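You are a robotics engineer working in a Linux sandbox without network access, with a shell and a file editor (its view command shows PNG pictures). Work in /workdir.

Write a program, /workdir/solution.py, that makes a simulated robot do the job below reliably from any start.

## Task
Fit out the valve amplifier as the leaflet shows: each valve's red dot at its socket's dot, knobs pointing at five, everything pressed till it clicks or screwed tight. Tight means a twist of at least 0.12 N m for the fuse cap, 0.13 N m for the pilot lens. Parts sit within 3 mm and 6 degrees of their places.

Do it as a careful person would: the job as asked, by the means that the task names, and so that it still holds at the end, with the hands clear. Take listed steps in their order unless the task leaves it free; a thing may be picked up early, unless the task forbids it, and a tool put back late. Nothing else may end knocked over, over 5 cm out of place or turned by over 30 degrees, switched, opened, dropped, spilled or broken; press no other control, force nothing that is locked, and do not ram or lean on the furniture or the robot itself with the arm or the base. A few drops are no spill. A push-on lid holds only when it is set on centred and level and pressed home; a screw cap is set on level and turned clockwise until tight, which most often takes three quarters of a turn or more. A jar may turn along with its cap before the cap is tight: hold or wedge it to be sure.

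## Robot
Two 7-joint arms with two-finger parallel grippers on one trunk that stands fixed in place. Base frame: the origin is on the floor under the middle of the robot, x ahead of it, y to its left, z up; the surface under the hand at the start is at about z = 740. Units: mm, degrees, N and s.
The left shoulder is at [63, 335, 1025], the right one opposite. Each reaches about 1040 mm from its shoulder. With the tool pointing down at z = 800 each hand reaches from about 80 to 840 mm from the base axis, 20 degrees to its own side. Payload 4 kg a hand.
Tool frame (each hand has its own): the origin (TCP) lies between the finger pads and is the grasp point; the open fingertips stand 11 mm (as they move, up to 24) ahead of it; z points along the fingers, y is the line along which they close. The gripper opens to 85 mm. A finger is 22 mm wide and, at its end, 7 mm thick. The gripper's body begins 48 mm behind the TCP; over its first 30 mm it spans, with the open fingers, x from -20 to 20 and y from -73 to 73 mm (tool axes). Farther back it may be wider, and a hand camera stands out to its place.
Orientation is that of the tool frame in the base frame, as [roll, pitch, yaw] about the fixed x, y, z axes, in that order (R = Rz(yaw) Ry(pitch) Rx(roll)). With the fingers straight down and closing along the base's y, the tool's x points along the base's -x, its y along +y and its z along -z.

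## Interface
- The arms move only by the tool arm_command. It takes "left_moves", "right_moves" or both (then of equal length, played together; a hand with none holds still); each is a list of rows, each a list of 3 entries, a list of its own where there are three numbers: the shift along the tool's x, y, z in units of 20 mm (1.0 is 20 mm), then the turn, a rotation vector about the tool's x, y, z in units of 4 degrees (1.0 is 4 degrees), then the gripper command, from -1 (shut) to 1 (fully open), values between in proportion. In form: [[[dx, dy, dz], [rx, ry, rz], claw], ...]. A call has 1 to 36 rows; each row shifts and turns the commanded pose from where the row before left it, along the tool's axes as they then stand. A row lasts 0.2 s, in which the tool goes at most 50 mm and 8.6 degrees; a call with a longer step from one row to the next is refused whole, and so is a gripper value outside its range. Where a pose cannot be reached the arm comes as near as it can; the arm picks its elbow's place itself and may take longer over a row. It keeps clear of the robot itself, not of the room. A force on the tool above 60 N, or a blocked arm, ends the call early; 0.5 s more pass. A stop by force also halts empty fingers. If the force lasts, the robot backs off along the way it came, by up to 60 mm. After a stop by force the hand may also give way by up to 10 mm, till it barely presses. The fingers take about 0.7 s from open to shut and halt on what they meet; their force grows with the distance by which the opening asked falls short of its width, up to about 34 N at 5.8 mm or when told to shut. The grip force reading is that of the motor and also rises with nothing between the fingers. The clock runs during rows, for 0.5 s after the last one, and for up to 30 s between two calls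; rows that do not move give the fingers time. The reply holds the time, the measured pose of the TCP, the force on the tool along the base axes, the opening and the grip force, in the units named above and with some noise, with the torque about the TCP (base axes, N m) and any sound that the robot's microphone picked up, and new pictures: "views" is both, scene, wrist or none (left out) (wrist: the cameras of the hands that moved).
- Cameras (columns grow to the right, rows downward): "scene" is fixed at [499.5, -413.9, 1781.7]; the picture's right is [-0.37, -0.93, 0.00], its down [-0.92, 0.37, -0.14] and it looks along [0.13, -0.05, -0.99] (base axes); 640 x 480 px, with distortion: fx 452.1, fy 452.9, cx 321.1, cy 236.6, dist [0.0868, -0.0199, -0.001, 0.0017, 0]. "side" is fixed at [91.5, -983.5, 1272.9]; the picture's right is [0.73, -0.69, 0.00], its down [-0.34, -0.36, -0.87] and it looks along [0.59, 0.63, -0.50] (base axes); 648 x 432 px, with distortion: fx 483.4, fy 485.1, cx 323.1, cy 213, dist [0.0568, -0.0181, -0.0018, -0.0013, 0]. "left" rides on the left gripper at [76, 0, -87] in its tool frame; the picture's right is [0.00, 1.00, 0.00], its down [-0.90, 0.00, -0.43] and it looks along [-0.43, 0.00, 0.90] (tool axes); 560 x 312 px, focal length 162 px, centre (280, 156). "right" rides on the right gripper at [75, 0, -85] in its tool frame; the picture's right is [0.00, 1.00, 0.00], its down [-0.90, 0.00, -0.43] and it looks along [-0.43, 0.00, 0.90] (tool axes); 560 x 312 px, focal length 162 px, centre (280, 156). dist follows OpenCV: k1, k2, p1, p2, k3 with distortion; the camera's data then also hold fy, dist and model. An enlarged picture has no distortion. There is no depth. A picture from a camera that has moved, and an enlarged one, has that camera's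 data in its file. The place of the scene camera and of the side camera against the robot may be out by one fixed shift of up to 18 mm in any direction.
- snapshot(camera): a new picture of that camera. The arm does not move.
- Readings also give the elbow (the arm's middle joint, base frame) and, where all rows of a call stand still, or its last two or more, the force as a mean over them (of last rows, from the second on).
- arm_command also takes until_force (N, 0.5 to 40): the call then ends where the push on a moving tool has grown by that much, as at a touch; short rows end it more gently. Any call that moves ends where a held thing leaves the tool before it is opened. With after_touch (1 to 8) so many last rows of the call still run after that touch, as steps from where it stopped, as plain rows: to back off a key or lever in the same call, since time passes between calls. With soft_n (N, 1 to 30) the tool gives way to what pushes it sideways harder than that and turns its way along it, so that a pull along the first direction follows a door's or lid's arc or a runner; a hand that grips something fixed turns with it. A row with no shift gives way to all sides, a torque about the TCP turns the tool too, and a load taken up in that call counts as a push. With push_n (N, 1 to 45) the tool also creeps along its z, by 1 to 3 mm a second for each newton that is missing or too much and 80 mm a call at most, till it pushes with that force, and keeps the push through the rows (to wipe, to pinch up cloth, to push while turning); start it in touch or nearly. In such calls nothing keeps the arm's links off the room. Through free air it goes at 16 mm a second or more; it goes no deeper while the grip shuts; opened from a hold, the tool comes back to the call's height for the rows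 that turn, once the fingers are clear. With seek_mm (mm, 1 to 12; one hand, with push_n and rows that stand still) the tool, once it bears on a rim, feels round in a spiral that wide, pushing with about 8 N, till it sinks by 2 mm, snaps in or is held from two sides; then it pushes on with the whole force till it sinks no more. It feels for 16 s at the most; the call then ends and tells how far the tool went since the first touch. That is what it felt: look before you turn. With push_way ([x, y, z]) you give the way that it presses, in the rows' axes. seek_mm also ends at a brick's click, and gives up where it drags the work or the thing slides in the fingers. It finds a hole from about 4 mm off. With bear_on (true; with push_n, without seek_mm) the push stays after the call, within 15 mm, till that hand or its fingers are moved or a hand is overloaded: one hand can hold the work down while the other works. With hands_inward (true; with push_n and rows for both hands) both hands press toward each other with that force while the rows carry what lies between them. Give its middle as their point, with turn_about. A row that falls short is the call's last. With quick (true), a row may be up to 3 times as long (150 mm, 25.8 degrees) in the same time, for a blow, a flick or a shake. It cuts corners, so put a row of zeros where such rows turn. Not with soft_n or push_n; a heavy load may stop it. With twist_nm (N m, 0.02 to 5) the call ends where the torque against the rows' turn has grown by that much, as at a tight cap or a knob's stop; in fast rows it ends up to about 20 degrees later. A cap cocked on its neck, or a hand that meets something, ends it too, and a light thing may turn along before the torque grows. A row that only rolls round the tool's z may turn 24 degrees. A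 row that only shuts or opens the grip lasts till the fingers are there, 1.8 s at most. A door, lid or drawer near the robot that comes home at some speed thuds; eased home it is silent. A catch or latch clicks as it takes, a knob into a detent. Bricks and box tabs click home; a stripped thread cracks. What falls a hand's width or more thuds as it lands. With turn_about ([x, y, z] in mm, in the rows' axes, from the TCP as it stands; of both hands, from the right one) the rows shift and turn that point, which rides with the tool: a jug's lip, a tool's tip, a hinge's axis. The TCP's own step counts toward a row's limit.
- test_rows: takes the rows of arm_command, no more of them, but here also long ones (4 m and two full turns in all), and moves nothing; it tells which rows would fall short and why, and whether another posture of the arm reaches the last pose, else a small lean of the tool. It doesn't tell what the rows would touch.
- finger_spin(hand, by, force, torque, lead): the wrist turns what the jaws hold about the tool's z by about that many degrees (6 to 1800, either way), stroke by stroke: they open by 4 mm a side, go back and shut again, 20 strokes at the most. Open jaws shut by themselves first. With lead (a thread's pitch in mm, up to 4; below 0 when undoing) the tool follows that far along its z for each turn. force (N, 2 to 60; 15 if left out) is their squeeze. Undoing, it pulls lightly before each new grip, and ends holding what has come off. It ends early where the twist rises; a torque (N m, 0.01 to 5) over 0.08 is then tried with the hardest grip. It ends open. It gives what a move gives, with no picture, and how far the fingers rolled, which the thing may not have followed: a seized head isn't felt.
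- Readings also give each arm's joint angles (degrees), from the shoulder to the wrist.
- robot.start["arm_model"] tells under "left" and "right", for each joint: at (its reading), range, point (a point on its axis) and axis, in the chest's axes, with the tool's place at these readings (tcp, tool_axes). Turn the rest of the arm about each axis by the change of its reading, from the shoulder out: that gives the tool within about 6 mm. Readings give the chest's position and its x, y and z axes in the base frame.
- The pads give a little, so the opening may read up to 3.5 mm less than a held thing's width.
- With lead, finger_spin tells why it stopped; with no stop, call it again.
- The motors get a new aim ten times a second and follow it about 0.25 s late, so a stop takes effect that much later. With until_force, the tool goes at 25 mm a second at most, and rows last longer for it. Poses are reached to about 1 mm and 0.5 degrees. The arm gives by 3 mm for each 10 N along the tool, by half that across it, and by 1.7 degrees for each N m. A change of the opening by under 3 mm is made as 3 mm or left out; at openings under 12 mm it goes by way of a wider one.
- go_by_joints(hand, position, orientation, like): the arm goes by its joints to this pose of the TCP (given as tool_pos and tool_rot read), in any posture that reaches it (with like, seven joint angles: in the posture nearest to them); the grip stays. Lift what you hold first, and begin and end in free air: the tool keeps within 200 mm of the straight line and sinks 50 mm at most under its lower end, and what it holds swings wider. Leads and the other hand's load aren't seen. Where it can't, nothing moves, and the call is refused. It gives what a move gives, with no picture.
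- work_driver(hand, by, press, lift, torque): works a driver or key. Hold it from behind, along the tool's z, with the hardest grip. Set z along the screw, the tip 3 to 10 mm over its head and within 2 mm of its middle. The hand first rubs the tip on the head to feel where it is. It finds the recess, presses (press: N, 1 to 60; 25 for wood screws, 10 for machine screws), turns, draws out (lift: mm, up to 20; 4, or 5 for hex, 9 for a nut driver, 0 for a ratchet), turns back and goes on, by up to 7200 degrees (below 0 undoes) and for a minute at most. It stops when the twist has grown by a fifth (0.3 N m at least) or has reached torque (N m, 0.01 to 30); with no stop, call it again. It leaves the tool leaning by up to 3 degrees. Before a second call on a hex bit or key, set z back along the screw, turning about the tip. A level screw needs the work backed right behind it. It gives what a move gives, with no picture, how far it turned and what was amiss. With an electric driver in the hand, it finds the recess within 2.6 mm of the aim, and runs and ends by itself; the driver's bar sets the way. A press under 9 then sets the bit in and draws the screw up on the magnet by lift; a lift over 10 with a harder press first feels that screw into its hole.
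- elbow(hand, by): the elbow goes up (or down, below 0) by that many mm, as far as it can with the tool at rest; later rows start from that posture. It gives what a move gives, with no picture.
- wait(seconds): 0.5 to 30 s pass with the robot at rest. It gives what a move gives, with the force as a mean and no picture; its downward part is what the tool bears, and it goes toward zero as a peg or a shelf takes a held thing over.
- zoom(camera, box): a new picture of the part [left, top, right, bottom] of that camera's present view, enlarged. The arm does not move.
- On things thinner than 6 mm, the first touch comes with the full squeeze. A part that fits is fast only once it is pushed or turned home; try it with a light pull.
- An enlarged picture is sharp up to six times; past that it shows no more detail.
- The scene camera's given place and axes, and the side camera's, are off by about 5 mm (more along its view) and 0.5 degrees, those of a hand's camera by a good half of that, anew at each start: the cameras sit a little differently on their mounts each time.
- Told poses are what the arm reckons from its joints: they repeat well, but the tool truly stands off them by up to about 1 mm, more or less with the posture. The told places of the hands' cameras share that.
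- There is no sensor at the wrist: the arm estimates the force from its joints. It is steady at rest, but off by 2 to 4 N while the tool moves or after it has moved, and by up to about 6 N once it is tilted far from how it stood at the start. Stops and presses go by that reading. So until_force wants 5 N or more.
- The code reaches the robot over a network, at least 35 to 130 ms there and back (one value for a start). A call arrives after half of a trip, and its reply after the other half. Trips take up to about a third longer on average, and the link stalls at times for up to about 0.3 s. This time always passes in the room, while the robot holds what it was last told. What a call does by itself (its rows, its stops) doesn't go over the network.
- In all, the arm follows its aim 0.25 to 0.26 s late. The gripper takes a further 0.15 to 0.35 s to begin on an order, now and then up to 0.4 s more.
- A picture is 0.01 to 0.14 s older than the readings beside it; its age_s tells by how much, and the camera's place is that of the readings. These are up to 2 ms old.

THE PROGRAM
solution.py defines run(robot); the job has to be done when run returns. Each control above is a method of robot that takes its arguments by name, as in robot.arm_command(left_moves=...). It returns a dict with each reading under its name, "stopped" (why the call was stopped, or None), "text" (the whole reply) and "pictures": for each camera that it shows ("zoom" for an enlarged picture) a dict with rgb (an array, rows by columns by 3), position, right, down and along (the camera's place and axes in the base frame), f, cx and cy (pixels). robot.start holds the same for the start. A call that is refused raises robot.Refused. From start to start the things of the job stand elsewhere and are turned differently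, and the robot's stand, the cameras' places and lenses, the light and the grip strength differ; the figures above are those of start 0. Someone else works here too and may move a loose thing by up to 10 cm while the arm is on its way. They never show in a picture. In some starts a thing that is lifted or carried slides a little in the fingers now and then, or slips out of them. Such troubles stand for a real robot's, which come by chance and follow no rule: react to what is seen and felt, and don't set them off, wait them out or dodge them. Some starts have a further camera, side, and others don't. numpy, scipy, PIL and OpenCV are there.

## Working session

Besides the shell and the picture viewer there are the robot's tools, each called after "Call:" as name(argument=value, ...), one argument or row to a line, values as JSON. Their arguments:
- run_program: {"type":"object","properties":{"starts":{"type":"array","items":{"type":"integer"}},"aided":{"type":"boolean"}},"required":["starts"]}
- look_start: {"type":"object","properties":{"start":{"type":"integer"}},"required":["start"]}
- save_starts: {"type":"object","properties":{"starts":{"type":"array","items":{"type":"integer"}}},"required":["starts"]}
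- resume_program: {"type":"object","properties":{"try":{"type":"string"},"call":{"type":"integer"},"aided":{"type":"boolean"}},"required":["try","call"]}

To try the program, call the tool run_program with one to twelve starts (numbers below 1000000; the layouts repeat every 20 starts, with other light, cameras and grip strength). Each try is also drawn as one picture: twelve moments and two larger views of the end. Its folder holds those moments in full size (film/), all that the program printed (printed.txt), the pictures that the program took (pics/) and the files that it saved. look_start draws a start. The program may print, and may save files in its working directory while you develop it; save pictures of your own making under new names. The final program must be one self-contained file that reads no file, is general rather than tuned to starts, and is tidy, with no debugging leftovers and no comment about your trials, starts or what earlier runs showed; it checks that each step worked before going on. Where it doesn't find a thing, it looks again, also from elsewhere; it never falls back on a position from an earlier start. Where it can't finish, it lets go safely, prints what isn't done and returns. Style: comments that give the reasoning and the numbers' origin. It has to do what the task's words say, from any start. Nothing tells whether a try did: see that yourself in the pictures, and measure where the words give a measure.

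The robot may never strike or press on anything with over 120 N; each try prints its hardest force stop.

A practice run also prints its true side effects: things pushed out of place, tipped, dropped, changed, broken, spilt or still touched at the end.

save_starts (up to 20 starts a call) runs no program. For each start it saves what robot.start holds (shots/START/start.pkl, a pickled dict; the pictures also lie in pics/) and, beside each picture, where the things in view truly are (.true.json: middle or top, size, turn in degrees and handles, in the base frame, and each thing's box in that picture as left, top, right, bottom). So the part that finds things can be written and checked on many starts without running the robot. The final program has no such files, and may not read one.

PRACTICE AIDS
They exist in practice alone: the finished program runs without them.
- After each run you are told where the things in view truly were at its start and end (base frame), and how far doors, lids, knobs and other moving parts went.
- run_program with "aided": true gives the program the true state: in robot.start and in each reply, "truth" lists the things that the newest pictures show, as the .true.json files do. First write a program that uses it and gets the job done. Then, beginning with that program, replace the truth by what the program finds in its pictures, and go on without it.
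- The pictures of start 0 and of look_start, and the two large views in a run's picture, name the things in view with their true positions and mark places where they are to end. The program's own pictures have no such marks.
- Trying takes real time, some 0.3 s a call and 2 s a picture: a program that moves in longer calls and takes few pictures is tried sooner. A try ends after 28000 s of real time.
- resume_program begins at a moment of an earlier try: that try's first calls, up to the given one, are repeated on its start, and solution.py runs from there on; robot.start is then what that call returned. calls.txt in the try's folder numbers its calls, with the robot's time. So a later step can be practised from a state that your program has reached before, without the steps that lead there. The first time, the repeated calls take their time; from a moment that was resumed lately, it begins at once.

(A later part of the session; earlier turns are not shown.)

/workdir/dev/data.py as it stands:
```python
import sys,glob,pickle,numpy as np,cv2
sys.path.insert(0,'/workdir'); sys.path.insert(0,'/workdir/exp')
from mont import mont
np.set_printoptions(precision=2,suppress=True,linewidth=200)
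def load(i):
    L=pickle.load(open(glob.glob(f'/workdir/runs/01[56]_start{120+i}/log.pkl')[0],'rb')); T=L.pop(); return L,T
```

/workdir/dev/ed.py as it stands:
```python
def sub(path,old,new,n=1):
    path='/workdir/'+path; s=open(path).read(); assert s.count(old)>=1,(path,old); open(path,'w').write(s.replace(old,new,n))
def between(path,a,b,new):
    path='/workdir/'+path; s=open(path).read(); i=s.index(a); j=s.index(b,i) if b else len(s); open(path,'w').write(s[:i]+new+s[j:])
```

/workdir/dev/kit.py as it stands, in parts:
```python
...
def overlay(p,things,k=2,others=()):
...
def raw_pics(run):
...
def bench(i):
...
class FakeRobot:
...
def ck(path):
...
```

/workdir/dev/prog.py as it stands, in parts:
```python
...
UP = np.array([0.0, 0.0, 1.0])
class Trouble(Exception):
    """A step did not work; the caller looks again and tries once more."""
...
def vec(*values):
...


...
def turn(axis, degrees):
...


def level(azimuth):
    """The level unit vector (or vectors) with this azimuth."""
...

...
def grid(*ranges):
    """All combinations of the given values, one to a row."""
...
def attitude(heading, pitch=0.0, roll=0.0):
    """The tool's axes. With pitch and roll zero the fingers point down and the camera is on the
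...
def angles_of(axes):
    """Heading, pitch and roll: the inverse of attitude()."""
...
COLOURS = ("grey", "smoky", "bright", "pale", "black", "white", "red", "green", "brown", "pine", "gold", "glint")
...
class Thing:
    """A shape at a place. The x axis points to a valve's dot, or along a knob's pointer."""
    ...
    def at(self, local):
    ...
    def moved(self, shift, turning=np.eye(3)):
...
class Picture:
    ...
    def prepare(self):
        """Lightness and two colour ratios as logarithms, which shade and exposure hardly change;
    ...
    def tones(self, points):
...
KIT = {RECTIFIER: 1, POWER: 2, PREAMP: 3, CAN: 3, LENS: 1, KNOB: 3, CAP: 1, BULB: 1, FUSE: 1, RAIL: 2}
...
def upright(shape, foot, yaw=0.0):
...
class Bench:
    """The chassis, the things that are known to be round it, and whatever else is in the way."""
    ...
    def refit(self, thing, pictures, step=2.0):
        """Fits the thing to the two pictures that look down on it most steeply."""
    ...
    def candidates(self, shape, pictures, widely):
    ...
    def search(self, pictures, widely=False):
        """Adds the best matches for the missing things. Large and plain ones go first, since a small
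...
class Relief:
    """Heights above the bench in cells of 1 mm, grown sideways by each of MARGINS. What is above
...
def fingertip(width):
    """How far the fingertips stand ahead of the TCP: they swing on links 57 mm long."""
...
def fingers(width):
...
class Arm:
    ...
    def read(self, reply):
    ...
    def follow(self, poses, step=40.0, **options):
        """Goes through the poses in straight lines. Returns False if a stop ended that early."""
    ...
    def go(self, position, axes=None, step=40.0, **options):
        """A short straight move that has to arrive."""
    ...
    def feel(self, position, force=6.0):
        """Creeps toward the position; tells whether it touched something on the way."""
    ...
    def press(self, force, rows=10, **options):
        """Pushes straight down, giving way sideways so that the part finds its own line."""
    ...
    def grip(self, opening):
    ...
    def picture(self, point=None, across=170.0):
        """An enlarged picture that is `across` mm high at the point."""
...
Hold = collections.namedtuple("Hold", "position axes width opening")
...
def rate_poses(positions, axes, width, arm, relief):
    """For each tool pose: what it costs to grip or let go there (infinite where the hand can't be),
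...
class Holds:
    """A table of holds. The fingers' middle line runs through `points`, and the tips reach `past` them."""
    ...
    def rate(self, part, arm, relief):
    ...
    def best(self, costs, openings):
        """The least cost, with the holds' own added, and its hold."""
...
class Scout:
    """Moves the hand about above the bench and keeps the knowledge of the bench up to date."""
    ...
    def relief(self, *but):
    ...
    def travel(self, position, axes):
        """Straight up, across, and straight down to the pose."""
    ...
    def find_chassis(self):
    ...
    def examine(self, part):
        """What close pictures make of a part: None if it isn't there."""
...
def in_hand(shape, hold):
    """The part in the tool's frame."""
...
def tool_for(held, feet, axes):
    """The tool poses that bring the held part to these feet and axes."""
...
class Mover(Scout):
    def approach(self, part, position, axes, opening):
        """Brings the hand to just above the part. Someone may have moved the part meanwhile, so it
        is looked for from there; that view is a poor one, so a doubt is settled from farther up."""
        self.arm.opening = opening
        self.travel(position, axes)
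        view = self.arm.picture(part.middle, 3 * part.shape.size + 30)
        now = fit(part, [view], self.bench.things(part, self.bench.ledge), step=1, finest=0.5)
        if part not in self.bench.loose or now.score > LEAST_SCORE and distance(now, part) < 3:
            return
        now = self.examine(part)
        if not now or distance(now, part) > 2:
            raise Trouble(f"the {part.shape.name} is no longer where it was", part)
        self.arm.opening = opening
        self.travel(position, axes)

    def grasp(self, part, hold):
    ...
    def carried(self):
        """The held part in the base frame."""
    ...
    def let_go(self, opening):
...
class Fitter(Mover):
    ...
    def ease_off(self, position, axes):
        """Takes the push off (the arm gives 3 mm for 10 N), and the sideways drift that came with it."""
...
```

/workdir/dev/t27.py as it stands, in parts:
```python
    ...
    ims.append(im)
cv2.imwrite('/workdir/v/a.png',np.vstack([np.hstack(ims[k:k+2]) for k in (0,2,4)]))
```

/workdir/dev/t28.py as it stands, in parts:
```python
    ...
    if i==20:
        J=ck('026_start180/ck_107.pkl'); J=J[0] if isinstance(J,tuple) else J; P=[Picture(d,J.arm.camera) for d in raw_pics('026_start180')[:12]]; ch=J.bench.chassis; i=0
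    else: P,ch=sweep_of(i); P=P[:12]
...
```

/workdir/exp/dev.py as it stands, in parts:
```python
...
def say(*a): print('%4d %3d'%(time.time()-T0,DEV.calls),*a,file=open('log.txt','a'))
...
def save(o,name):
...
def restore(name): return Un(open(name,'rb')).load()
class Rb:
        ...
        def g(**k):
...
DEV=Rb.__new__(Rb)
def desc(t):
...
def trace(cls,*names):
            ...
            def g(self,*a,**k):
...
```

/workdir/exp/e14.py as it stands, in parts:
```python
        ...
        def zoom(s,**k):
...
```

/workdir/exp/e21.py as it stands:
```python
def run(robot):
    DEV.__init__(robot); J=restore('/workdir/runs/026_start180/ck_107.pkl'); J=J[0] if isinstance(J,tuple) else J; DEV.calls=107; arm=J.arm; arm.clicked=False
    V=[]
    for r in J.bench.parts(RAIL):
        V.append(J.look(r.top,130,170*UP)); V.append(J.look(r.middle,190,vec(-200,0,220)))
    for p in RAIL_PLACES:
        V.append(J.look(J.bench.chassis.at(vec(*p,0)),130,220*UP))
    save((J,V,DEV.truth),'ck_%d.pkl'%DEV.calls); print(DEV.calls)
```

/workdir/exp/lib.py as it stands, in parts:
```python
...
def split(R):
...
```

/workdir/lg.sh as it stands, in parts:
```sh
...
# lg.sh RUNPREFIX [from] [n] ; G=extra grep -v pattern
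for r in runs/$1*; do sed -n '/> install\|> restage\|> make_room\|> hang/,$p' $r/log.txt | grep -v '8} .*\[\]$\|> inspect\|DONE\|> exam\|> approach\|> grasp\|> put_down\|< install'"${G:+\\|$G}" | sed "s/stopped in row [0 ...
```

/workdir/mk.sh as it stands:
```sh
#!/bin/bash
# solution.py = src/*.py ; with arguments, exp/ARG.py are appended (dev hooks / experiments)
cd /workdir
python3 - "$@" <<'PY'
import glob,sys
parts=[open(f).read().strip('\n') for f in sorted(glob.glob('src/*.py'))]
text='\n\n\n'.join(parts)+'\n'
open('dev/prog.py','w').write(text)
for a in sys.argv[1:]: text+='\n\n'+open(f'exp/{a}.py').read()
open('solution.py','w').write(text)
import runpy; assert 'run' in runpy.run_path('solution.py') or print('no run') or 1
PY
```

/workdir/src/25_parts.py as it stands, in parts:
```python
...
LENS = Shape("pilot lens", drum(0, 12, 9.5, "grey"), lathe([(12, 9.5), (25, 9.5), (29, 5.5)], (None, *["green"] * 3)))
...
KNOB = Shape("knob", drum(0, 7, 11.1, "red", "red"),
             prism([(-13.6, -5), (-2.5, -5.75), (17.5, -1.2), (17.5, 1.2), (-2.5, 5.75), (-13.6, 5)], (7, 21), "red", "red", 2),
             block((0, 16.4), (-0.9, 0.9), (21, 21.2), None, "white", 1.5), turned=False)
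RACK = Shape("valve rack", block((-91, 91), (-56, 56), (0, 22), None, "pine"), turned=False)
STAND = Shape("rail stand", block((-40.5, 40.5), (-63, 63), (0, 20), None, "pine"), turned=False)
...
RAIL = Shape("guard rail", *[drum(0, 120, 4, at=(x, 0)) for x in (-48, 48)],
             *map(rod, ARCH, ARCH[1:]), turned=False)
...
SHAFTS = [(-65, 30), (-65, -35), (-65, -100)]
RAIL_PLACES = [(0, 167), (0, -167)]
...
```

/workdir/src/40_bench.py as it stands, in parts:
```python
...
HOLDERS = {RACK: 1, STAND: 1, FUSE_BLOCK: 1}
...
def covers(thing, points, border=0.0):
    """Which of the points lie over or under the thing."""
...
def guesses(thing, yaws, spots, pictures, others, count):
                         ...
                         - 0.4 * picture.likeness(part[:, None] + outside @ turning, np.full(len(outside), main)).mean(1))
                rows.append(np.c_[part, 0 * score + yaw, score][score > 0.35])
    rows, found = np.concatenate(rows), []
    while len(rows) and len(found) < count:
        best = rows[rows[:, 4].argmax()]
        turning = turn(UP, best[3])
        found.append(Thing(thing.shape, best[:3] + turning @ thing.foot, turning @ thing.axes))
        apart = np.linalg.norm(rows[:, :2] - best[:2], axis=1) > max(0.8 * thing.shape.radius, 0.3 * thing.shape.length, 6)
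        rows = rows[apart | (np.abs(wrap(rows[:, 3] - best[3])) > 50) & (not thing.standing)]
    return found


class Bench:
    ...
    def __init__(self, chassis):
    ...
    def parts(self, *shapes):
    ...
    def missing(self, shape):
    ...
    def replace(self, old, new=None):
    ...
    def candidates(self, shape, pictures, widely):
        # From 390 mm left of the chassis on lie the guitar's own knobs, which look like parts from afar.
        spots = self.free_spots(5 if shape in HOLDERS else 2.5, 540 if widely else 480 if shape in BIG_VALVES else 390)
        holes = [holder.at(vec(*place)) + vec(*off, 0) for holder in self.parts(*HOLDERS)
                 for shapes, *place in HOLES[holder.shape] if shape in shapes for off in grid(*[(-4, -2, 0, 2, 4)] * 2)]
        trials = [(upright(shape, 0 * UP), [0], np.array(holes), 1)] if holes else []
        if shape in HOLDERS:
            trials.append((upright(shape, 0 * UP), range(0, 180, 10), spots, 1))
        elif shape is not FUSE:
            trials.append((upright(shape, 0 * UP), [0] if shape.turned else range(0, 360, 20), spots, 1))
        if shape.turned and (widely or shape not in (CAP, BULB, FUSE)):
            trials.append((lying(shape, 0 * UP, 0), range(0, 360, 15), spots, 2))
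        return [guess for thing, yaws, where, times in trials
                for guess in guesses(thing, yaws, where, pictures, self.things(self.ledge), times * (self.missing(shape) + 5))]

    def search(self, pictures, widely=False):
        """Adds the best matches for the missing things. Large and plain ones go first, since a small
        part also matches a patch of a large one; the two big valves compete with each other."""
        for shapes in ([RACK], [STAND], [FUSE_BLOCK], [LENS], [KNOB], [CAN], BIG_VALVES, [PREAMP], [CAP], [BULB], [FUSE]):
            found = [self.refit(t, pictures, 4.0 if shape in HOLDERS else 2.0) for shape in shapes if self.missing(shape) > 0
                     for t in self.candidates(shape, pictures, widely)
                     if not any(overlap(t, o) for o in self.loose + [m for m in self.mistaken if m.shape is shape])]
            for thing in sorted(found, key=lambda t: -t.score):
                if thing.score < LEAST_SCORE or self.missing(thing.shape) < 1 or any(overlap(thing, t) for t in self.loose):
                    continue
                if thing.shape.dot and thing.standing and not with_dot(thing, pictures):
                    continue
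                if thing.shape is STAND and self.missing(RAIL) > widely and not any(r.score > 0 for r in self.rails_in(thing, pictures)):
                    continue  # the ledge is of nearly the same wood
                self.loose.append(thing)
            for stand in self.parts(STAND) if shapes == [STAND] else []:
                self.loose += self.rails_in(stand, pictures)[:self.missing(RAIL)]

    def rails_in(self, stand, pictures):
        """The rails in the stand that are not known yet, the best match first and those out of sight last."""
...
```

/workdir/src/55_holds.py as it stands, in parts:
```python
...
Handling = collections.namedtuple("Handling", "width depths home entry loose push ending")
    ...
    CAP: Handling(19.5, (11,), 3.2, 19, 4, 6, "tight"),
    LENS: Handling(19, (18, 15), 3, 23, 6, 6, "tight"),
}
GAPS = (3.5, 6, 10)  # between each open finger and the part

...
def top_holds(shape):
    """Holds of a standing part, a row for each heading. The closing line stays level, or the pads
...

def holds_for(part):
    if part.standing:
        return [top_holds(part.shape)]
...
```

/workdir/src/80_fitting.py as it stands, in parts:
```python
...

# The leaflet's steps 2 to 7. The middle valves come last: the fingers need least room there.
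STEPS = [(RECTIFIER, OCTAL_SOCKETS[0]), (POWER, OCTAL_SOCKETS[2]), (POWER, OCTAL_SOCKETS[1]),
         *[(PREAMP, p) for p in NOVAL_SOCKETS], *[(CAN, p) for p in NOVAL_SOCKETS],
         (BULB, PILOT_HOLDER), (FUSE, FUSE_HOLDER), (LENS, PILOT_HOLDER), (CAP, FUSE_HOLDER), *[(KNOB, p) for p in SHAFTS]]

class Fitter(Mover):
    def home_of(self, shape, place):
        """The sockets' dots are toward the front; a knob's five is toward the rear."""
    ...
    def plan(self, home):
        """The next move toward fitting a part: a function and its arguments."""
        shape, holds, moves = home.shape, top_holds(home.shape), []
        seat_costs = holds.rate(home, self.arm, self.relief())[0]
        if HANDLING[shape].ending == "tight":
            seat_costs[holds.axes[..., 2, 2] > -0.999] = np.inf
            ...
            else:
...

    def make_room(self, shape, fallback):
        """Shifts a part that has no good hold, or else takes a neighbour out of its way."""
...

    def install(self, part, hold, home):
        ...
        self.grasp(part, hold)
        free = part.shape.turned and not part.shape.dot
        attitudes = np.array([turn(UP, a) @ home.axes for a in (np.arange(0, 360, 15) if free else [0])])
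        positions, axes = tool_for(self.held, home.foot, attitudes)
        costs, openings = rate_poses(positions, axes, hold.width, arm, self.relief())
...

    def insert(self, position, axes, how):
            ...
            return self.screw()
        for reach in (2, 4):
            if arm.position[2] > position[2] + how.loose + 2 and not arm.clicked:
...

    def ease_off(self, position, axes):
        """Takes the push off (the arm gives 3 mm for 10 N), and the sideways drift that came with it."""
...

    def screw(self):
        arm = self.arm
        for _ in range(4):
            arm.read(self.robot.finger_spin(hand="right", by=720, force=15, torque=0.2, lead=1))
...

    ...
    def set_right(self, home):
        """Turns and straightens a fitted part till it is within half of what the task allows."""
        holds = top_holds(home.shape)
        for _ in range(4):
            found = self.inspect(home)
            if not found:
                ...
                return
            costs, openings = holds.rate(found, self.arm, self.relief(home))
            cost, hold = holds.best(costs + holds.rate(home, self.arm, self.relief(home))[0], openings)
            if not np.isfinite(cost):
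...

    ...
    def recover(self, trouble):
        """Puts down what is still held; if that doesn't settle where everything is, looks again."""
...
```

```bash
cd /workdir/dev && cat > t29.py <<'E'
from kit import *
J=ck('026_start180/ck_107.pkl'); J=J[0] if isinstance(J,tuple) else J; P=[Picture(d,J.arm.camera) for d in raw_pics('026_start180')[:12]]; B=Bench(J.bench.chassis)
B.missing=lambda s,m=B.missing:m(s) if s in (RACK,) else 0
B.search(P); del B.missing
G=B.candidates(STAND,P,False); C=[B.refit(t,P,4.0) for t in G]
print([(g.foot[:2].round().tolist(),round(g.yaw),c.foot[:2].round().tolist(),round(c.yaw),round(c.score,2)) for g,c in zip(G,C)], B.refit(upright(STAND,vec(828,-179,740)),P).score)
p=P[11]; p.prepare(); k=COLOURS.index('pine'); print(p.tones(np.array([[[830,-179,760.],[900,-179,823],[680,-215,762]]]))*100)
cv2.imwrite('/workdir/v/a.png',np.hstack([overlay(p,C[:2],1),cv2.cvtColor(np.uint8(127*(1+p.layers[k*312:k*312+312])),8)]))
E
python3 t29.py | sed 's/np.float64//g'
```

```text
[([840.0, -155.0], 80, [850.0, -168.0], 90, (0.9)), ([840.0, -215.0], 80, [850.0, -201.0], 90, (0.99)), ([664.0, -790.0], 20, [651.0, -805.0], 16, (0.33)), ([744.0, -1025.0], 0, [739.0, -1027.0], -4, (0.12)), ([859.0, -900.0], 120, [870.0, -903.0], 122, (0.12))] 1.3595702576754103
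[[[ -4.1  11.7 -16.7]
  [ 38.1  -0.5  -0.2]
  [-19.1  18.2 -31. ]]]
```

View /workdir/v/a.png

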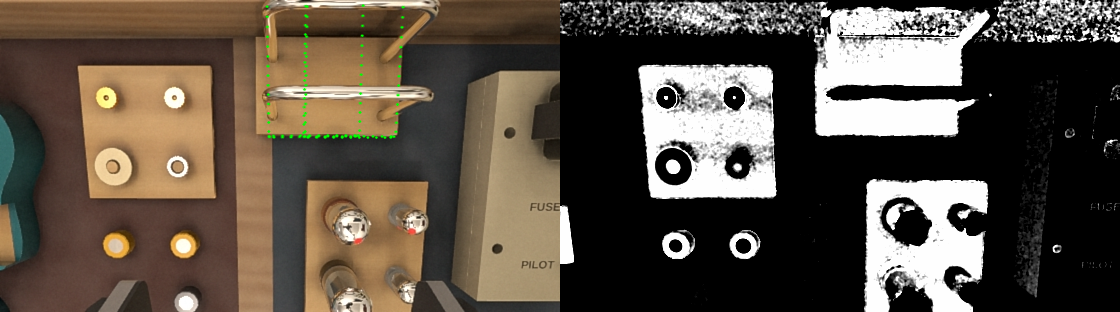

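```bash
cd /workdir/dev && python3 - <<'E'
from ed import *
sub('src/40_bench.py','& (not thing.standing)]','& (not thing.standing or thing.shape in HOLDERS)]')
sub('src/40_bench.py','range(0, 180, 10), spots, 1))','range(0, 180, 10), spots, 2))')
sub('src/40_bench.py','''                if thing.shape is STAND and self.missing(RAIL) > widely and not any(r.score > 0 for r in self.rails_in(thing, pictures)):
                    continue  # the ledge is of nearly the same wood
''','''                # The ledge is of nearly the same wood as the holders.
                if thing.shape in HOLDERS and covers(self.ledge, thing.at(thing.shape.hull), -6).any():
                    continue
                if thing.shape is STAND and self.missing(RAIL) > widely and not any(r.score > 0 for r in self.rails_in(thing, pictures)):
                    continue
''')
E
cat > /workdir/src/85_rails.py <<'E'
@functools.lru_cache(None)
def rail_holds():
    """Holds of a rail by the middle of its bar, a row for each lean along it. The stand is so far
    off that the hand has to lean across the bar as well; the bar then settles square in the pads."""
    flip, pitch = grid((0, 180), (10, 16, 22, 28, 34, 40)).T
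    roll = np.arange(-28, 29, 2)
    axes = attitude(flip[:, None], pitch[:, None], roll)
    return Holds(8, axes, UP * 136 + 0 * axes[..., 2], np.full(axes.shape[:2], 10.0), pitch[:, None] / 20 + np.abs(roll) / 3)


class Finisher(Fitter):
    def take_rail(self, home):
        """Takes the rail that is easiest to get out of the stand, in a hold that suits its place."""
        arm, holds, moves = self.arm, rail_holds(), []
        square = holds.axes.shape[1] // 2
        seat_costs = np.minimum(*[holds.rate(home.moved(0, turn(UP, a)), arm, self.relief())[0][:, square, None] for a in (0, 180)])
        for rail in self.bench.parts(RAIL):
            costs, openings = holds.rate(rail, arm, self.relief(rail))
            moves.append((*holds.best(costs + seat_costs, openings), rail))
        cost, hold, rail = min(moves, key=lambda m: m[0], default=(np.inf, None, None))
        if not np.isfinite(cost):
            raise Trouble("the fingers can't get at a guard rail")
        self.grasp(rail, hold)
        arm.go(arm.aim[0] + 30 * UP, step=5)
        # Out of the stand, the legs swing in line with the fingers.
        heading, pitch, _ = angles_of(hold.axes)
        axes = attitude(heading, pitch)
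        self.held = in_hand(RAIL, Hold(UP * 136 - axes[:, 2] * (fingertip(8) - 10), axes, 8, 0)).moved(self.held.foot - in_hand(RAIL, hold).foot)
E
cd .. && cat > exp/e22.py <<'E'
trace(Mover,'approach','grasp'); trace(Scout,'examine')
def tr(arm,p):
    arm.picture(p,200); return [(t['centre'],t['yaw'],t['tilt']) for t in DEV.truth if 'rail' in t['name']]
def run(robot):
    DEV.__init__(robot); J=restore('/workdir/runs/026_start180/ck_107.pkl'); J=J[0] if isinstance(J,tuple) else J; DEV.calls=107; arm=J.arm; arm.clicked=False; J.__class__=Finisher; B=J.bench
    B.loose=[t for t in B.loose if t.shape not in (RAIL,STAND)]+[upright(STAND,vec(829,-179,740))]+[upright(RAIL,vec(x,-179,744),90) for x in (805,853)]
    for r in B.parts(RAIL): B.replace(r,J.examine(r))
    for place in RAIL_PLACES:
        home=upright(RAIL,B.chassis.at(vec(*place,-20)),B.chassis.yaw)
        J.take_rail(home); say('out',angles_of(arm.axes),desc(J.carried()),tr(arm,J.carried().middle))
        att=np.array([turn(UP,a)@home.axes for a in (0,180)]); P,A=tool_for(J.held,home.foot,att); c,o=rate_poses(P,A,8,arm,J.relief()); i=c.argmin(); pos,axes=P[i],A[i]
        J.travel(pos+UP*30,axes); say('hover',angles_of(arm.axes),desc(J.carried()),tr(arm,J.carried().middle))
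        arm.feel(pos); say(arm.position-pos)
        for reach in (4,8):
            if arm.position[2]>pos[2]+12: arm.press(8,seek_mm=reach); say(arm.position-pos,tr(arm,J.carried().middle))
        if arm.position[2]<pos[2]+12:
            J.ease_off(pos,axes); arm.press(30,soft_n=2); say(arm.position-pos,tr(arm,J.carried().middle)); J.ease_off(pos,axes)
            B.fitted.append(home); J.let_go(28); say(tr(arm,home.middle))
        else: break
E
./mk.sh dev e22; cd dev; python3 t28.py 20
```

```text
0 [np.float64(1.36)] [(np.float64(1.33), [0.4, 1.1, -0.0]), (-1.0, [0.4, -0.0, -0.0])]
```

Call:
resume_program(
  try="026_start180",
  call=107,
  aided=true,
)

```text
start 180: the program crashed; ended at 288 s after 29 calls; force stops 0; side effects: none; picture: runs/035_start180/film.png
truly, at the start (base frame, mm): glass fuse middle [659.0, -757.0, 760.0], turned -75.0 degrees; pilot bulb middle [451.0, -706.0, 752.0], turned -8.0 degrees; guard rail middle [805.0, -179.0, 814.0], turned 0.0 degrees; guard rail middle [853.0, -180.0, 814.0], turned 0.0 degrees; rectifier valve middle [717.0, -192.0, 791.0], turned -65.0 degrees; power valve middle [657.0, -192.0, 798.0], turned -130.0 degrees; power valve middle [488.0, -140.0, 756.0], turned 52.0 degrees; preamp valve middle [716.0, -248.0, 782.0], turned -120.0 degrees; shield can middle [535.0, -373.0, 754.0], turned -19.0 degrees; preamp valve middle [656.0, -248.0, 782.0], turned -45.0 degrees; shield can middle [504.0, -288.0, 754.0], turned 133.0 degrees; preamp valve middle [522.0, -233.0, 750.0], turned 163.0 degrees; shield can middle [559.0, -447.0, 754.0], turned 109.0 degrees; pointer knob middle [519.0, -527.0, 750.0], turned 77.0 degrees; pointer knob middle [586.0, -546.0, 750.0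], turned 44.0 degrees; pointer knob middle [466.0, -533.0, 750.0], turned -35.0 degrees
truly, at the end (base frame, mm): glass fuse middle [659.0, -757.0, 760.0], turned -75.0 degrees; pilot bulb middle [451.0, -706.0, 752.0], turned -8.0 degrees; guard rail middle [740.0, -321.0, 844.0], turned -90.0 degrees; guard rail middle [861.0, -180.0, 814.0], turned -1.0 degrees; rectifier valve middle [717.0, -192.0, 791.0], turned -65.0 degrees; power valve middle [657.0, -192.0, 798.0], turned -130.0 degrees; power valve middle [488.0, -140.0, 756.0], turned 52.0 degrees; preamp valve middle [716.0, -248.0, 782.0], turned -120.0 degrees; shield can middle [535.0, -373.0, 754.0], turned -19.0 degrees; preamp valve middle [656.0, -248.0, 782.0], turned -45.0 degrees; shield can middle [504.0, -288.0, 754.0], turned 133.0 degrees; preamp valve middle [522.0, -233.0, 750.0], turned 163.0 degrees; shield can middle [559.0, -447.0, 754.0], turned 109.0 degrees; pointer knob middle [519.0, -527.0, 750.0], turned 77.0 degrees; pointer knob middle [586.0, -546.0, 750.0], turned 44.0 degrees; pointer knob middle [466.0, -533.0, 750.0], turned -35.0 degrees
Traceback (most recent call last):
  File "solution.py", line 1701, in run
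    J.take_rail(home); say('out',angles_of(arm.axes),desc(J.carried()),tr(arm,J.carried().middle))
    ~~~~~~~~~~~^^^^^^
  File "solution.py", line 1613, in take_rail
    self.grasp(rail, hold)
    ~~~~~~~~~~^^^^^^^^^^^^
  File "solution.py", line 1681, in g
    try: r=f(self,*a,**k)
           ~^^^^^^^^^^^^^
  File "solution.py", line 1292, in grasp
    self.approach(part, position + above, axes, hold.opening)
    ~~~~~~~~~~~~~^^^^^^^^^^^^^^^^^^^^^^^^^^^^^^^^^^^^^^^^^^^^
  File "solution.py", line 1681, in g
    try: r=f(self,*a,**k)
           ~^^^^^^^^^^^^^
  File "solution.py", line 1283, in approach
    raise Trouble(f"the {part.shape.name} is no longer where it was", part)
<run_path>.Trouble: the guard rail is no longer where it was
```

```bash
cd /workdir; cut -c1-260 runs/035*/log.txt | sed "s/stopped in row [0-9]* (right hand): the force on the tool changed by as much as was asked[^']*/TOUCH/; s/  */ /g"
```

```text
 0 107 > examine guard rail [ 805. -179. 814.] yaw90.0 s0.00
 3 109 < examine guard rail [ 804.6 -180.2 814. ] yaw89.5 s1.32 [T [0.4 1.2 0. ] y0.0 t0]
 3 109 > examine guard rail [ 853. -179. 814.] yaw90.0 s0.00 [T [ 0. -1. 0.] y0.0 t0]
 5 111 < examine guard rail [ 852.6 -180.4 814. ] yaw89.7 s1.38 [T [0.4 0.4 0. ] y0.0 t0]
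 16 111 > grasp guard rail [ 804.6 -180.2 814. ] yaw89.5 s1.32 [T [0.4 1.2 0. ] y0.0 t0] ([ -2.5 2.5 150.2], A[ 0. 10. -10.], 8, 28.00)
 16 111 > approach guard rail [ 804.6 -180.2 814. ] yaw89.5 s1.32 [T [0.4 1.2 0. ] y0.0 t0] [ 797.4 -182.7 920.8] A[ 89.5 10. -10. ] 28.00
 22 115 arm_co {'until_force': 8} [ 802.1 -183.7 894.2] F [-0.6 -1.5 4.4] w 28.9 []
 24 118 out [ 89.4 10.2 -10. ] guard rail [ 815.7 -179.8 845.6] yaw89.4 s0.00 [T [-1.7 0.8 -1.6] y-1.0 t8] [([814.0, -179.0, 844.0], -1.0, 8), ([861.0, -180.0, 814.0], -1.0, 0)]
 27 121 hover [ 0.1 10. -0.2] guard rail [ 739.6 -323.6 873.6] yaw0.1 s0.00 [T [ 0.4 1.6 -0.6] y-90.0 t2] [([740.0, -321.0, 873.0], -90.0, 2), ([861.0, -180.0, 814.0], -1.0, 0)]
 28 122 arm_co {'until_force': 6.0} [ 736.9 -322.9 945. ] F [-0.2 -1.1 4.1] w 8.1 ['TOUCH']
 28 122 [ 0.4 -0.1 21. ]
 32 123 arm_co {'push_n': 8, 'seek_mm': 4} [ 735.4 -327.9 924.8] F [0.1 0.2 2.2] w 8.1 ['the right tool went since the first touch: [-1.2, -5.6, -20.2]', 'stopped in row 10 (right hand): it sank and bears again, or is held from two sides; the commanded
 33 124 [-1.1 -5.1 0.8] [([740.0, -325.0, 844.0], -90.0, 2), ([861.0, -180.0, 814.0], -1.0, 0)]
 35 126 arm_co {'push_n': 30, 'soft_n': 2} [ 735.8 -322.7 924.1] F [-2.6 -0.2 29.2] w 8.1 []
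 35 127 [-0.7 0.1 0.1] [([741.0, -322.0, 844.0], -90.0, 0), ([861.0, -180.0, 814.0], -1.0, 0)]
 38 130 [([740.0, -321.0, 844.0], -90.0, 2), ([861.0, -180.0, 814.0], -1.0, 0)]
 46 130 > grasp guard rail [ 852.6 -180.4 814. ] yaw89.7 s1.38 [T [8.4 0.4 0. ] y-1.0 t0] ([ -4. 4.3 149.4], A[ 0. 16. -18.], 8, 28.00)
 46 130 > approach guard rail [ 852.6 -180.4 814. ] yaw89.7 s1.38 [T [8.4 0.4 0. ] y-1.0 t0] [ 838.6 -184.3 923.2] A[ 89.7 16. -18. ] 28.00
 50 134 > examine guard rail [ 852.6 -180.4 814. ] yaw89.7 s1.38 [T [8.4 0.4 0. ] y-1.0 t0]
 53 136 < examine guard rail [ 860.5 -178.5 814. ] yaw89.3 s1.44 [T [ 0.5 -1.5 0. ] y-1.0 t0]
 53 136 ! approach the guard rail is no longer where it was
 53 136 ! grasp the guard rail is no longer where it was
```

```bash
cd /workdir; python3 -c "
import json,glob
d=json.load(open(glob.glob('shots/0/pics/*scene*.true.json')[0])); print(type(d), d.keys() if isinstance(d,dict) else '')
T=d if isinstance(d,list) else d['things']
print([t for t in T if 'rail' in t['name']][0]); print({k:v for k,v in d.items() if k!='things'} if isinstance(d,dict) else '')
"; ls v pics start0/pics | head -60; grep -l -i leaflet runs/*/solution.py | head -3; ls runs/001*/pics runs/002*/pics | head -40
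```

```text
<class 'dict'> dict_keys(['time_s', 'things'])
{'name': 'guard rail', 'centre': [805.0, -179.0, 814.0], 'size': [8.0, 105.0, 140.0], 'yaw': 0.0, 'tilt': 0, 'foot_top_z': [744.0, 884.0], 'box': [129, 189, 194, 220]}
{'time_s': 0.0}
pics:

start0/pics:
000_left.json
000_left.png
000_right.json
000_right.png
000_scene.json
000_scene.png
000_side.json
000_side.png

v:
a.png
b.png
c.png
h.png
o1.png
o2.png
o3.png
o4.png
sc0.png
sc12.png
sc18.png
sc6.png
runs/017_start140/solution.py
runs/018_start140/solution.py
runs/019_start141/solution.py
runs/002_start0/pics:
000_left.json
000_left.png
000_right.json
000_right.png
000_scene.json
000_scene.png
000_side.json
000_side.png
001_zoom.json
001_zoom.pngls: cannot access 'runs/001*/pics': No such file or directory
```

View /workdir/start0/pics/000_side.png

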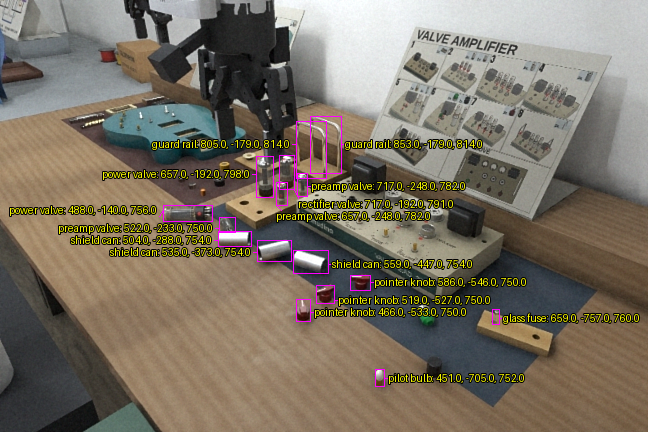

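```bash
cd /workdir; cat > exp/e23.py <<'E'
def run(robot):
    DEV.__init__(robot); DEV.verbose=True; J=restore('/workdir/runs/026_start180/ck_107.pkl'); J=J[0] if isinstance(J,tuple) else J; arm=J.arm; arm.clicked=False
    arm.read(robot.start); arm.aim=arm.position,arm.axes; arm.opening=0
    def tr(): arm.picture(vec(740,-323,850),200); say([(t['centre'],t['yaw'],t['tilt']) for t in DEV.truth if 'rail' in t['name']][0])
    arm.press(38); tr(); arm.press(45,20); tr(); J.ease_off(arm.position,arm.axes)
    arm.follow([(arm.position+10*UP,arm.axes)],1,until_force=6); tr()
    arm.feel(arm.position-12*UP); arm.grip(30); arm.go(arm.position+vec(-40,0,80)); arm.opening=85
    arm.go(vec(690,-560,1000),attitude(0,30)); arm.go(vec(760,-560,960),attitude(0,85))
    arm.picture(vec(905,-560,900),220); arm.picture(vec(895,-420,880),160); arm.picture(vec(895,-500,880),160)
E
./mk.sh dev e23
```

```text
(no output)
```

Call:
resume_program(
  try="035_start180",
  call=127,
  aided=true,
)

```text
start 180: the program ran to its end; ended at 288 s after 15 calls; force stops 0; side effects: none; picture: runs/036_start180/film.png
truly, at the start (base frame, mm): glass fuse middle [659.0, -757.0, 760.0], turned -75.0 degrees; pilot bulb middle [451.0, -706.0, 752.0], turned -8.0 degrees; guard rail middle [805.0, -179.0, 814.0], turned 0.0 degrees; guard rail middle [853.0, -180.0, 814.0], turned 0.0 degrees; rectifier valve middle [717.0, -192.0, 791.0], turned -65.0 degrees; power valve middle [657.0, -192.0, 798.0], turned -130.0 degrees; power valve middle [488.0, -140.0, 756.0], turned 52.0 degrees; preamp valve middle [716.0, -248.0, 782.0], turned -120.0 degrees; shield can middle [535.0, -373.0, 754.0], turned -19.0 degrees; preamp valve middle [656.0, -248.0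, 782.0], turned -45.0 degrees; shield can middle [504.0, -288.0, 754.0], turned 133.0 degrees; preamp valve middle [522.0, -233.0, 750.0], turned 163.0 degrees; shield can middle [559.0, -447.0, 754.0], turned 109.0 degrees; pointer knob middle [519.0, -527.0, 750.0], turned 77.0 degrees; pointer knob middle [586.0, -546.0, 750.0], turned 44.0 degrees; pointer knob middle [466.0, -533.0, 750.0], turned -35.0 degrees
truly, at the end (base frame, mm): glass fuse middle [659.0, -757.0, 760.0], turned -75.0 degrees; pilot bulb middle [451.0, -706.0, 752.0], turned -8.0 degrees; guard rail middle [739.0, -323.0, 844.0], turned -90.0 degrees; guard rail middle [861.0, -180.0, 814.0], turned -1.0 degrees; rectifier valve middle [717.0, -192.0, 791.0], turned -65.0 degrees; power valve middle [657.0, -192.0, 798.0], turned -130.0 degrees; power valve middle [488.0, -140.0, 756.0], turned 52.0 degrees; preamp valve middle [716.0, -248.0, 782.0], turned -120.0 degrees; shield can middle [535.0, -373.0, 754.0], turned -19.0 degrees; preamp valve middle [656.0, -248.0, 782.0], turned -45.0 degrees; shield can middle [504.0, -288.0, 754.0], turned 133.0 degrees; preamp valve middle [522.0, -233.0, 750.0], turned 163.0 degrees; shield can middle [559.0, -447.0, 754.0], turned 109.0 degrees; pointer knob middle [519.0, -527.0, 750.0], turned 77.0 degrees; pointer knob middle [586.0, -546.0, 750.0], turned 44.0 degrees; pointer knob middle [466.0, -533.0, 750.0], turned -35.0 degrees
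```

```bash
cd /workdir; cut -c1-200 runs/036*/log.txt | sed "s/  */ /g"; python3 -c "
import cv2,glob,numpy as np
f=sorted(glob.glob('runs/036*/pics/*zoom.png'))[-3:]; I=[cv2.imread(x) for x in f]; cv2.imwrite('v/a.png',np.vstack([np.hstack(I[:2]),np.hstack([I[2],I[2]*0])]))"
```

```text
 18 1 arm_co {'push_n': 38} [ 735.8 -323. 922.5] F [-6.5 -0.2 37.4] w 8.1 []
 18 2 ([741.0, -323.0, 844.0], -90.0, 0)
 21 3 arm_co {'push_n': 45} [ 735.8 -323. 874.1] F [-3.9 -0.6 35.6] w 2.9 []
 21 4 ([740.0, -323.0, 844.0], -90.0, 0)
 22 5 arm_co {} [ 735.6 -323.4 874. ] F [-1.7 -0.5 24.5] w 2.9 []
 24 6 arm_co {'until_force': 6} [ 734.8 -324. 874. ] F [ 1.5 -0.2 12.3] w 2.9 []
 24 7 ([739.0, -323.0, 844.0], -90.0, 1)
 25 8 arm_co {'until_force': 6.0} [ 734.8 -324. 874.1] F [-0.6 -0.9 3.7] w 2.9 ['stopped in row 5 (right hand): the force on the tool changed by as much as was asked; the commanded pose no
 26 9 arm_co {} [ 734.8 -323.9 874. ] F [-0.7 -0.8 3.1] w 29.9 []
 26 10 arm_co {} [ 694.7 -323.8 953.4] F [0. 0.4 3.5] w 29.9 []
 27 11 arm_co {} [ 690. -560.3 999.8] F [-1.3 -0.2 2.6] w 84.8 []
 28 12 arm_co {} [ 760. -560.2 959.8] F [-2.4 -0.2 6.2] w 84.8 []
```

View /workdir/v/a.png

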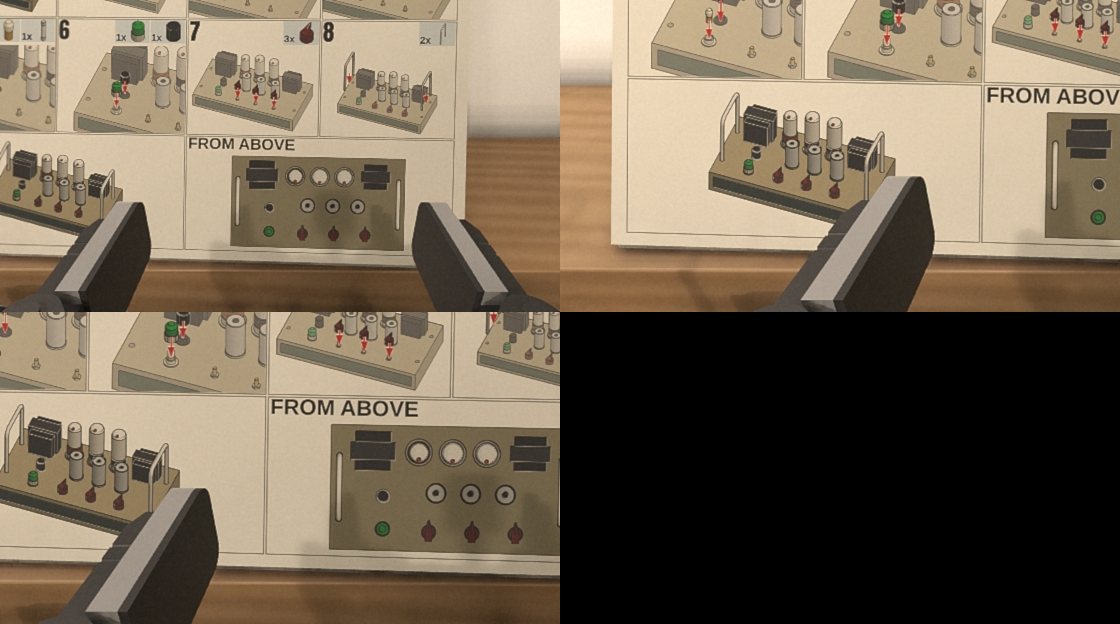

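```bash
cd /workdir/dev && rm ../src/85_rails.py && python3 - <<'E'
from ed import *
sub('src/55_holds.py','''    LENS: Handling(19, (18, 15), 3, 23, 6, 6, "tight"),
''','''    LENS: Handling(19, (18, 15), 3, 23, 6, 6, "tight"),
    RAIL: Handling(8, (14,), -19.5, 21, 0, 28, "depth"),
''')
sub('src/55_holds.py','''def holds_for(part):
    if part.standing:''','''@functools.lru_cache(None)
def rail_holds():
    """Holds of a rail by the middle of its bar, a row for each lean along it. The stand is so far off
    that the hand may have to lean across the bar as well; the first column doesn't."""
    flip, pitch = grid((0, 180), (10, 18, 26, 34)).T
    roll = np.array(sorted(range(-30, 31, 2), key=abs))
    axes = attitude(flip[:, None], pitch[:, None], roll)
    return Holds(8, axes, UP * 136 + 0 * axes[..., 2], np.full(axes.shape[:2], 10.0), pitch[:, None] / 20 + np.abs(roll) / 4)


def holds_for(part):
    if part.standing:''')
sub('src/80_fitting.py','''*[(KNOB, p) for p in SHAFTS]]''','''*[(KNOB, p) for p in SHAFTS],
         *[(RAIL, p) for p in RAIL_PLACES]]''')
sub('src/80_fitting.py','steps 2 to 7','steps 2 to 8')
sub('src/80_fitting.py','''        shape, holds, moves = home.shape, top_holds(home.shape), []
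''','''        if home.shape is RAIL:
            return self.plan_rail(home)
        shape, holds, moves = home.shape, top_holds(home.shape), []
''')
sub('src/80_fitting.py','''    def make_room(''','''    def plan_rail(self, home):
        """The stand slides a little when a rail is drawn, so the rails are looked at afresh."""
        holds, moves = rail_holds(), []
        seat_costs = np.minimum(*[holds.rate(home.moved(0, turn(UP, a)), self.arm, self.relief())[0][:, :1] for a in (0, 180)])
        for old in self.bench.parts(RAIL):
            rail = self.examine(old)
            if not rail:
                raise Trouble("a guard rail is no longer where it was", old)
            self.bench.replace(old, rail)
            costs, openings = holds.rate(rail, self.arm, self.relief(rail))
            moves.append((*holds.best(costs + seat_costs, openings), rail))
        cost, hold, rail = min(moves, key=lambda m: m[0], default=(np.inf, None, None))
        if not np.isfinite(cost):
            raise Trouble("the fingers can't get at a guard rail")
        return self.install, rail, hold, home

    def draw_rail(self):
        """Out of the stand's 16 mm holes, the bar settles between the pads: the legs swing in line
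        with the fingers, but for the last 2 degrees."""
        self.arm.go(self.arm.aim[0] + 30 * UP, step=5)
        roll = angles_of(self.hold.axes)[2]
        swing = turn(self.hold.axes.T @ level(angles_of(self.hold.axes)[0]), roll - np.clip(roll, -2, 2))
        bar = self.held.at(UP * 136)
        self.held = Thing(RAIL, bar + swing @ (self.held.foot - bar), swing @ self.held.axes)

    def make_room(''')
sub('src/80_fitting.py','''        free = part.shape.turned and not part.shape.dot
        attitudes = np.array([turn(UP, a) @ home.axes for a in (np.arange(0, 360, 15) if free else [0])])
''','''        if part.shape is RAIL:
            self.draw_rail()
        same_every = 180 if part.shape is RAIL else 15 if part.shape.turned and not part.shape.dot else 360
        attitudes = np.array([turn(UP, a) @ home.axes for a in range(0, 360, same_every)])
''')
between('src/80_fitting.py','        for reach in (2, 4):','    def ease_off(','''        for reach in (4, 8) if self.held.shape is RAIL else (2, 4):
            if arm.position[2] > position[2] + how.loose + 2 and not arm.clicked:
                arm.press(8, seek_mm=reach)
                self.ease_off(position, axes)
        if arm.position[2] > position[2] + how.loose + 5.5:
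            raise Trouble(f"the {name} does not find its hole")
        for options in ({"soft_n": 2}, {"seek_mm": 2}, {}):
            if not arm.clicked:
                arm.press(how.push, **options)
                self.ease_off(position, axes)
            if arm.clicked or how.ending == "depth":
                return
        raise Trouble(f"the {name} does not click home")

''')
sub('src/80_fitting.py','''        holds = top_holds(home.shape)
        for _ in range(4):''','''        for _ in range(4):''')
sub('src/80_fitting.py','''            costs, openings = holds.rate(found, self.arm, self.relief(home))
''','''            holds = top_holds(home.shape)
            costs, openings = holds.rate(found, self.arm, self.relief(home))
''')
open('/workdir/src/90_run.py','w').write('''def park_left_arm(robot):
    """The left hand starts over the bench; it goes up and out to its own side."""
    start = robot.start
    axes = Rotation.from_euler("xyz", start["left_tool_rot"], degrees=True).as_matrix()
    step = axes.T @ (vec(380, 480, 1080) - start["left_tool_pos"]) / 16
    robot.arm_command(left_moves=[[(step / 20).tolist(), [0, 0, 0], 1]] * 16, views="none")


def run(robot):
    fitter, left = Fitter(robot), list(STEPS)
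    try:
        park_left_arm(robot)
        fitter.take_stock(fitter.find_chassis())
        while left:
            fitter.fit_part(fitter.home_of(*left[0]))
            left.pop(0)
    except (Trouble, robot.Refused) as trouble:
        print(f"Stopped: {trouble}. Not fitted: {', '.join(shape.name for shape, _ in left)}.")
    fitter.retire()
''')
open('/workdir/src/80_fitting.py','a').write('''
    def retire(self):
        """Puts down what is still held and lifts the hand clear."""
        try:
            if self.held:
                self.recover(Trouble("a part is still in the hand"))
            self.travel(self.arm.shoulder + vec(400, -150, 0), attitude(-20, 10))
        except Trouble as trouble:
            print(f"The hand stays where it is: {trouble}.")
''')
E
cd .. && cat > exp/job.py <<'E'
trace(Scout,'examine','look_again'); trace(Mover,'approach','grasp','put_down','nudge','restage'); trace(Fitter,'install','inspect','recover','make_room','fit_part')
_fp=Fitter.fit_part
def fit_part(s,h): _fp(s,h); save(s,'ck_%d.pkl'%DEV.calls)
Fitter.fit_part=fit_part
_ts=Scout.take_stock
def take_stock(s,*a):
    _ts(s,*a); say('STOCK missing',{k.name:s.bench.missing(k) for k in {**HOLDERS,**KIT} if s.bench.missing(k)}); save(s,'ck_%d.pkl'%DEV.calls)
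Scout.take_stock=take_stock
_run=run
def run(robot):
    DEV.__init__(robot); r=open('/workdir/dev/resume.txt').read().split(); DEV.verbose='v' in r
    try:
        if robot.start['clock']>0:
            J=restore('/workdir/runs/%s/ck_%s.pkl'%tuple(r[:2])); J=J[0] if isinstance(J,tuple) else J; DEV.calls=int(r[1]); J.__class__=Fitter; J.arm.clicked=False
            for s in STEPS[len(J.bench.fitted):]: J.fit_part(J.home_of(*s))
        else: _run(DEV)
    except Exception: say('CRASH',traceback.format_exc()[-900:]); print('CRASH')
E
: > dev/resume.txt; ./mk.sh dev job; cat > dev/t30.py <<'E'
from kit import *
J=Fitter(FakeRobot(0)); J.bench=bench(0); r=upright(RAIL,vec(805,-179,744),90); h=rail_holds()
cost,hold=h.best(*h.rate(r,J.arm,Relief(740))); print(angles_of(hold.axes)); J.hold=hold; J.held=in_hand(RAIL,hold); J.arm.go=lambda *a,**k:0; J.draw_rail()
print(angles_of(J.held.axes.T),J.held.at(UP*136))
E
cd dev; python3 t30.py
```

```text
[  0.  18. -10.]
[ 0. 18. -2.] [-0.   -0.   14.63]
```

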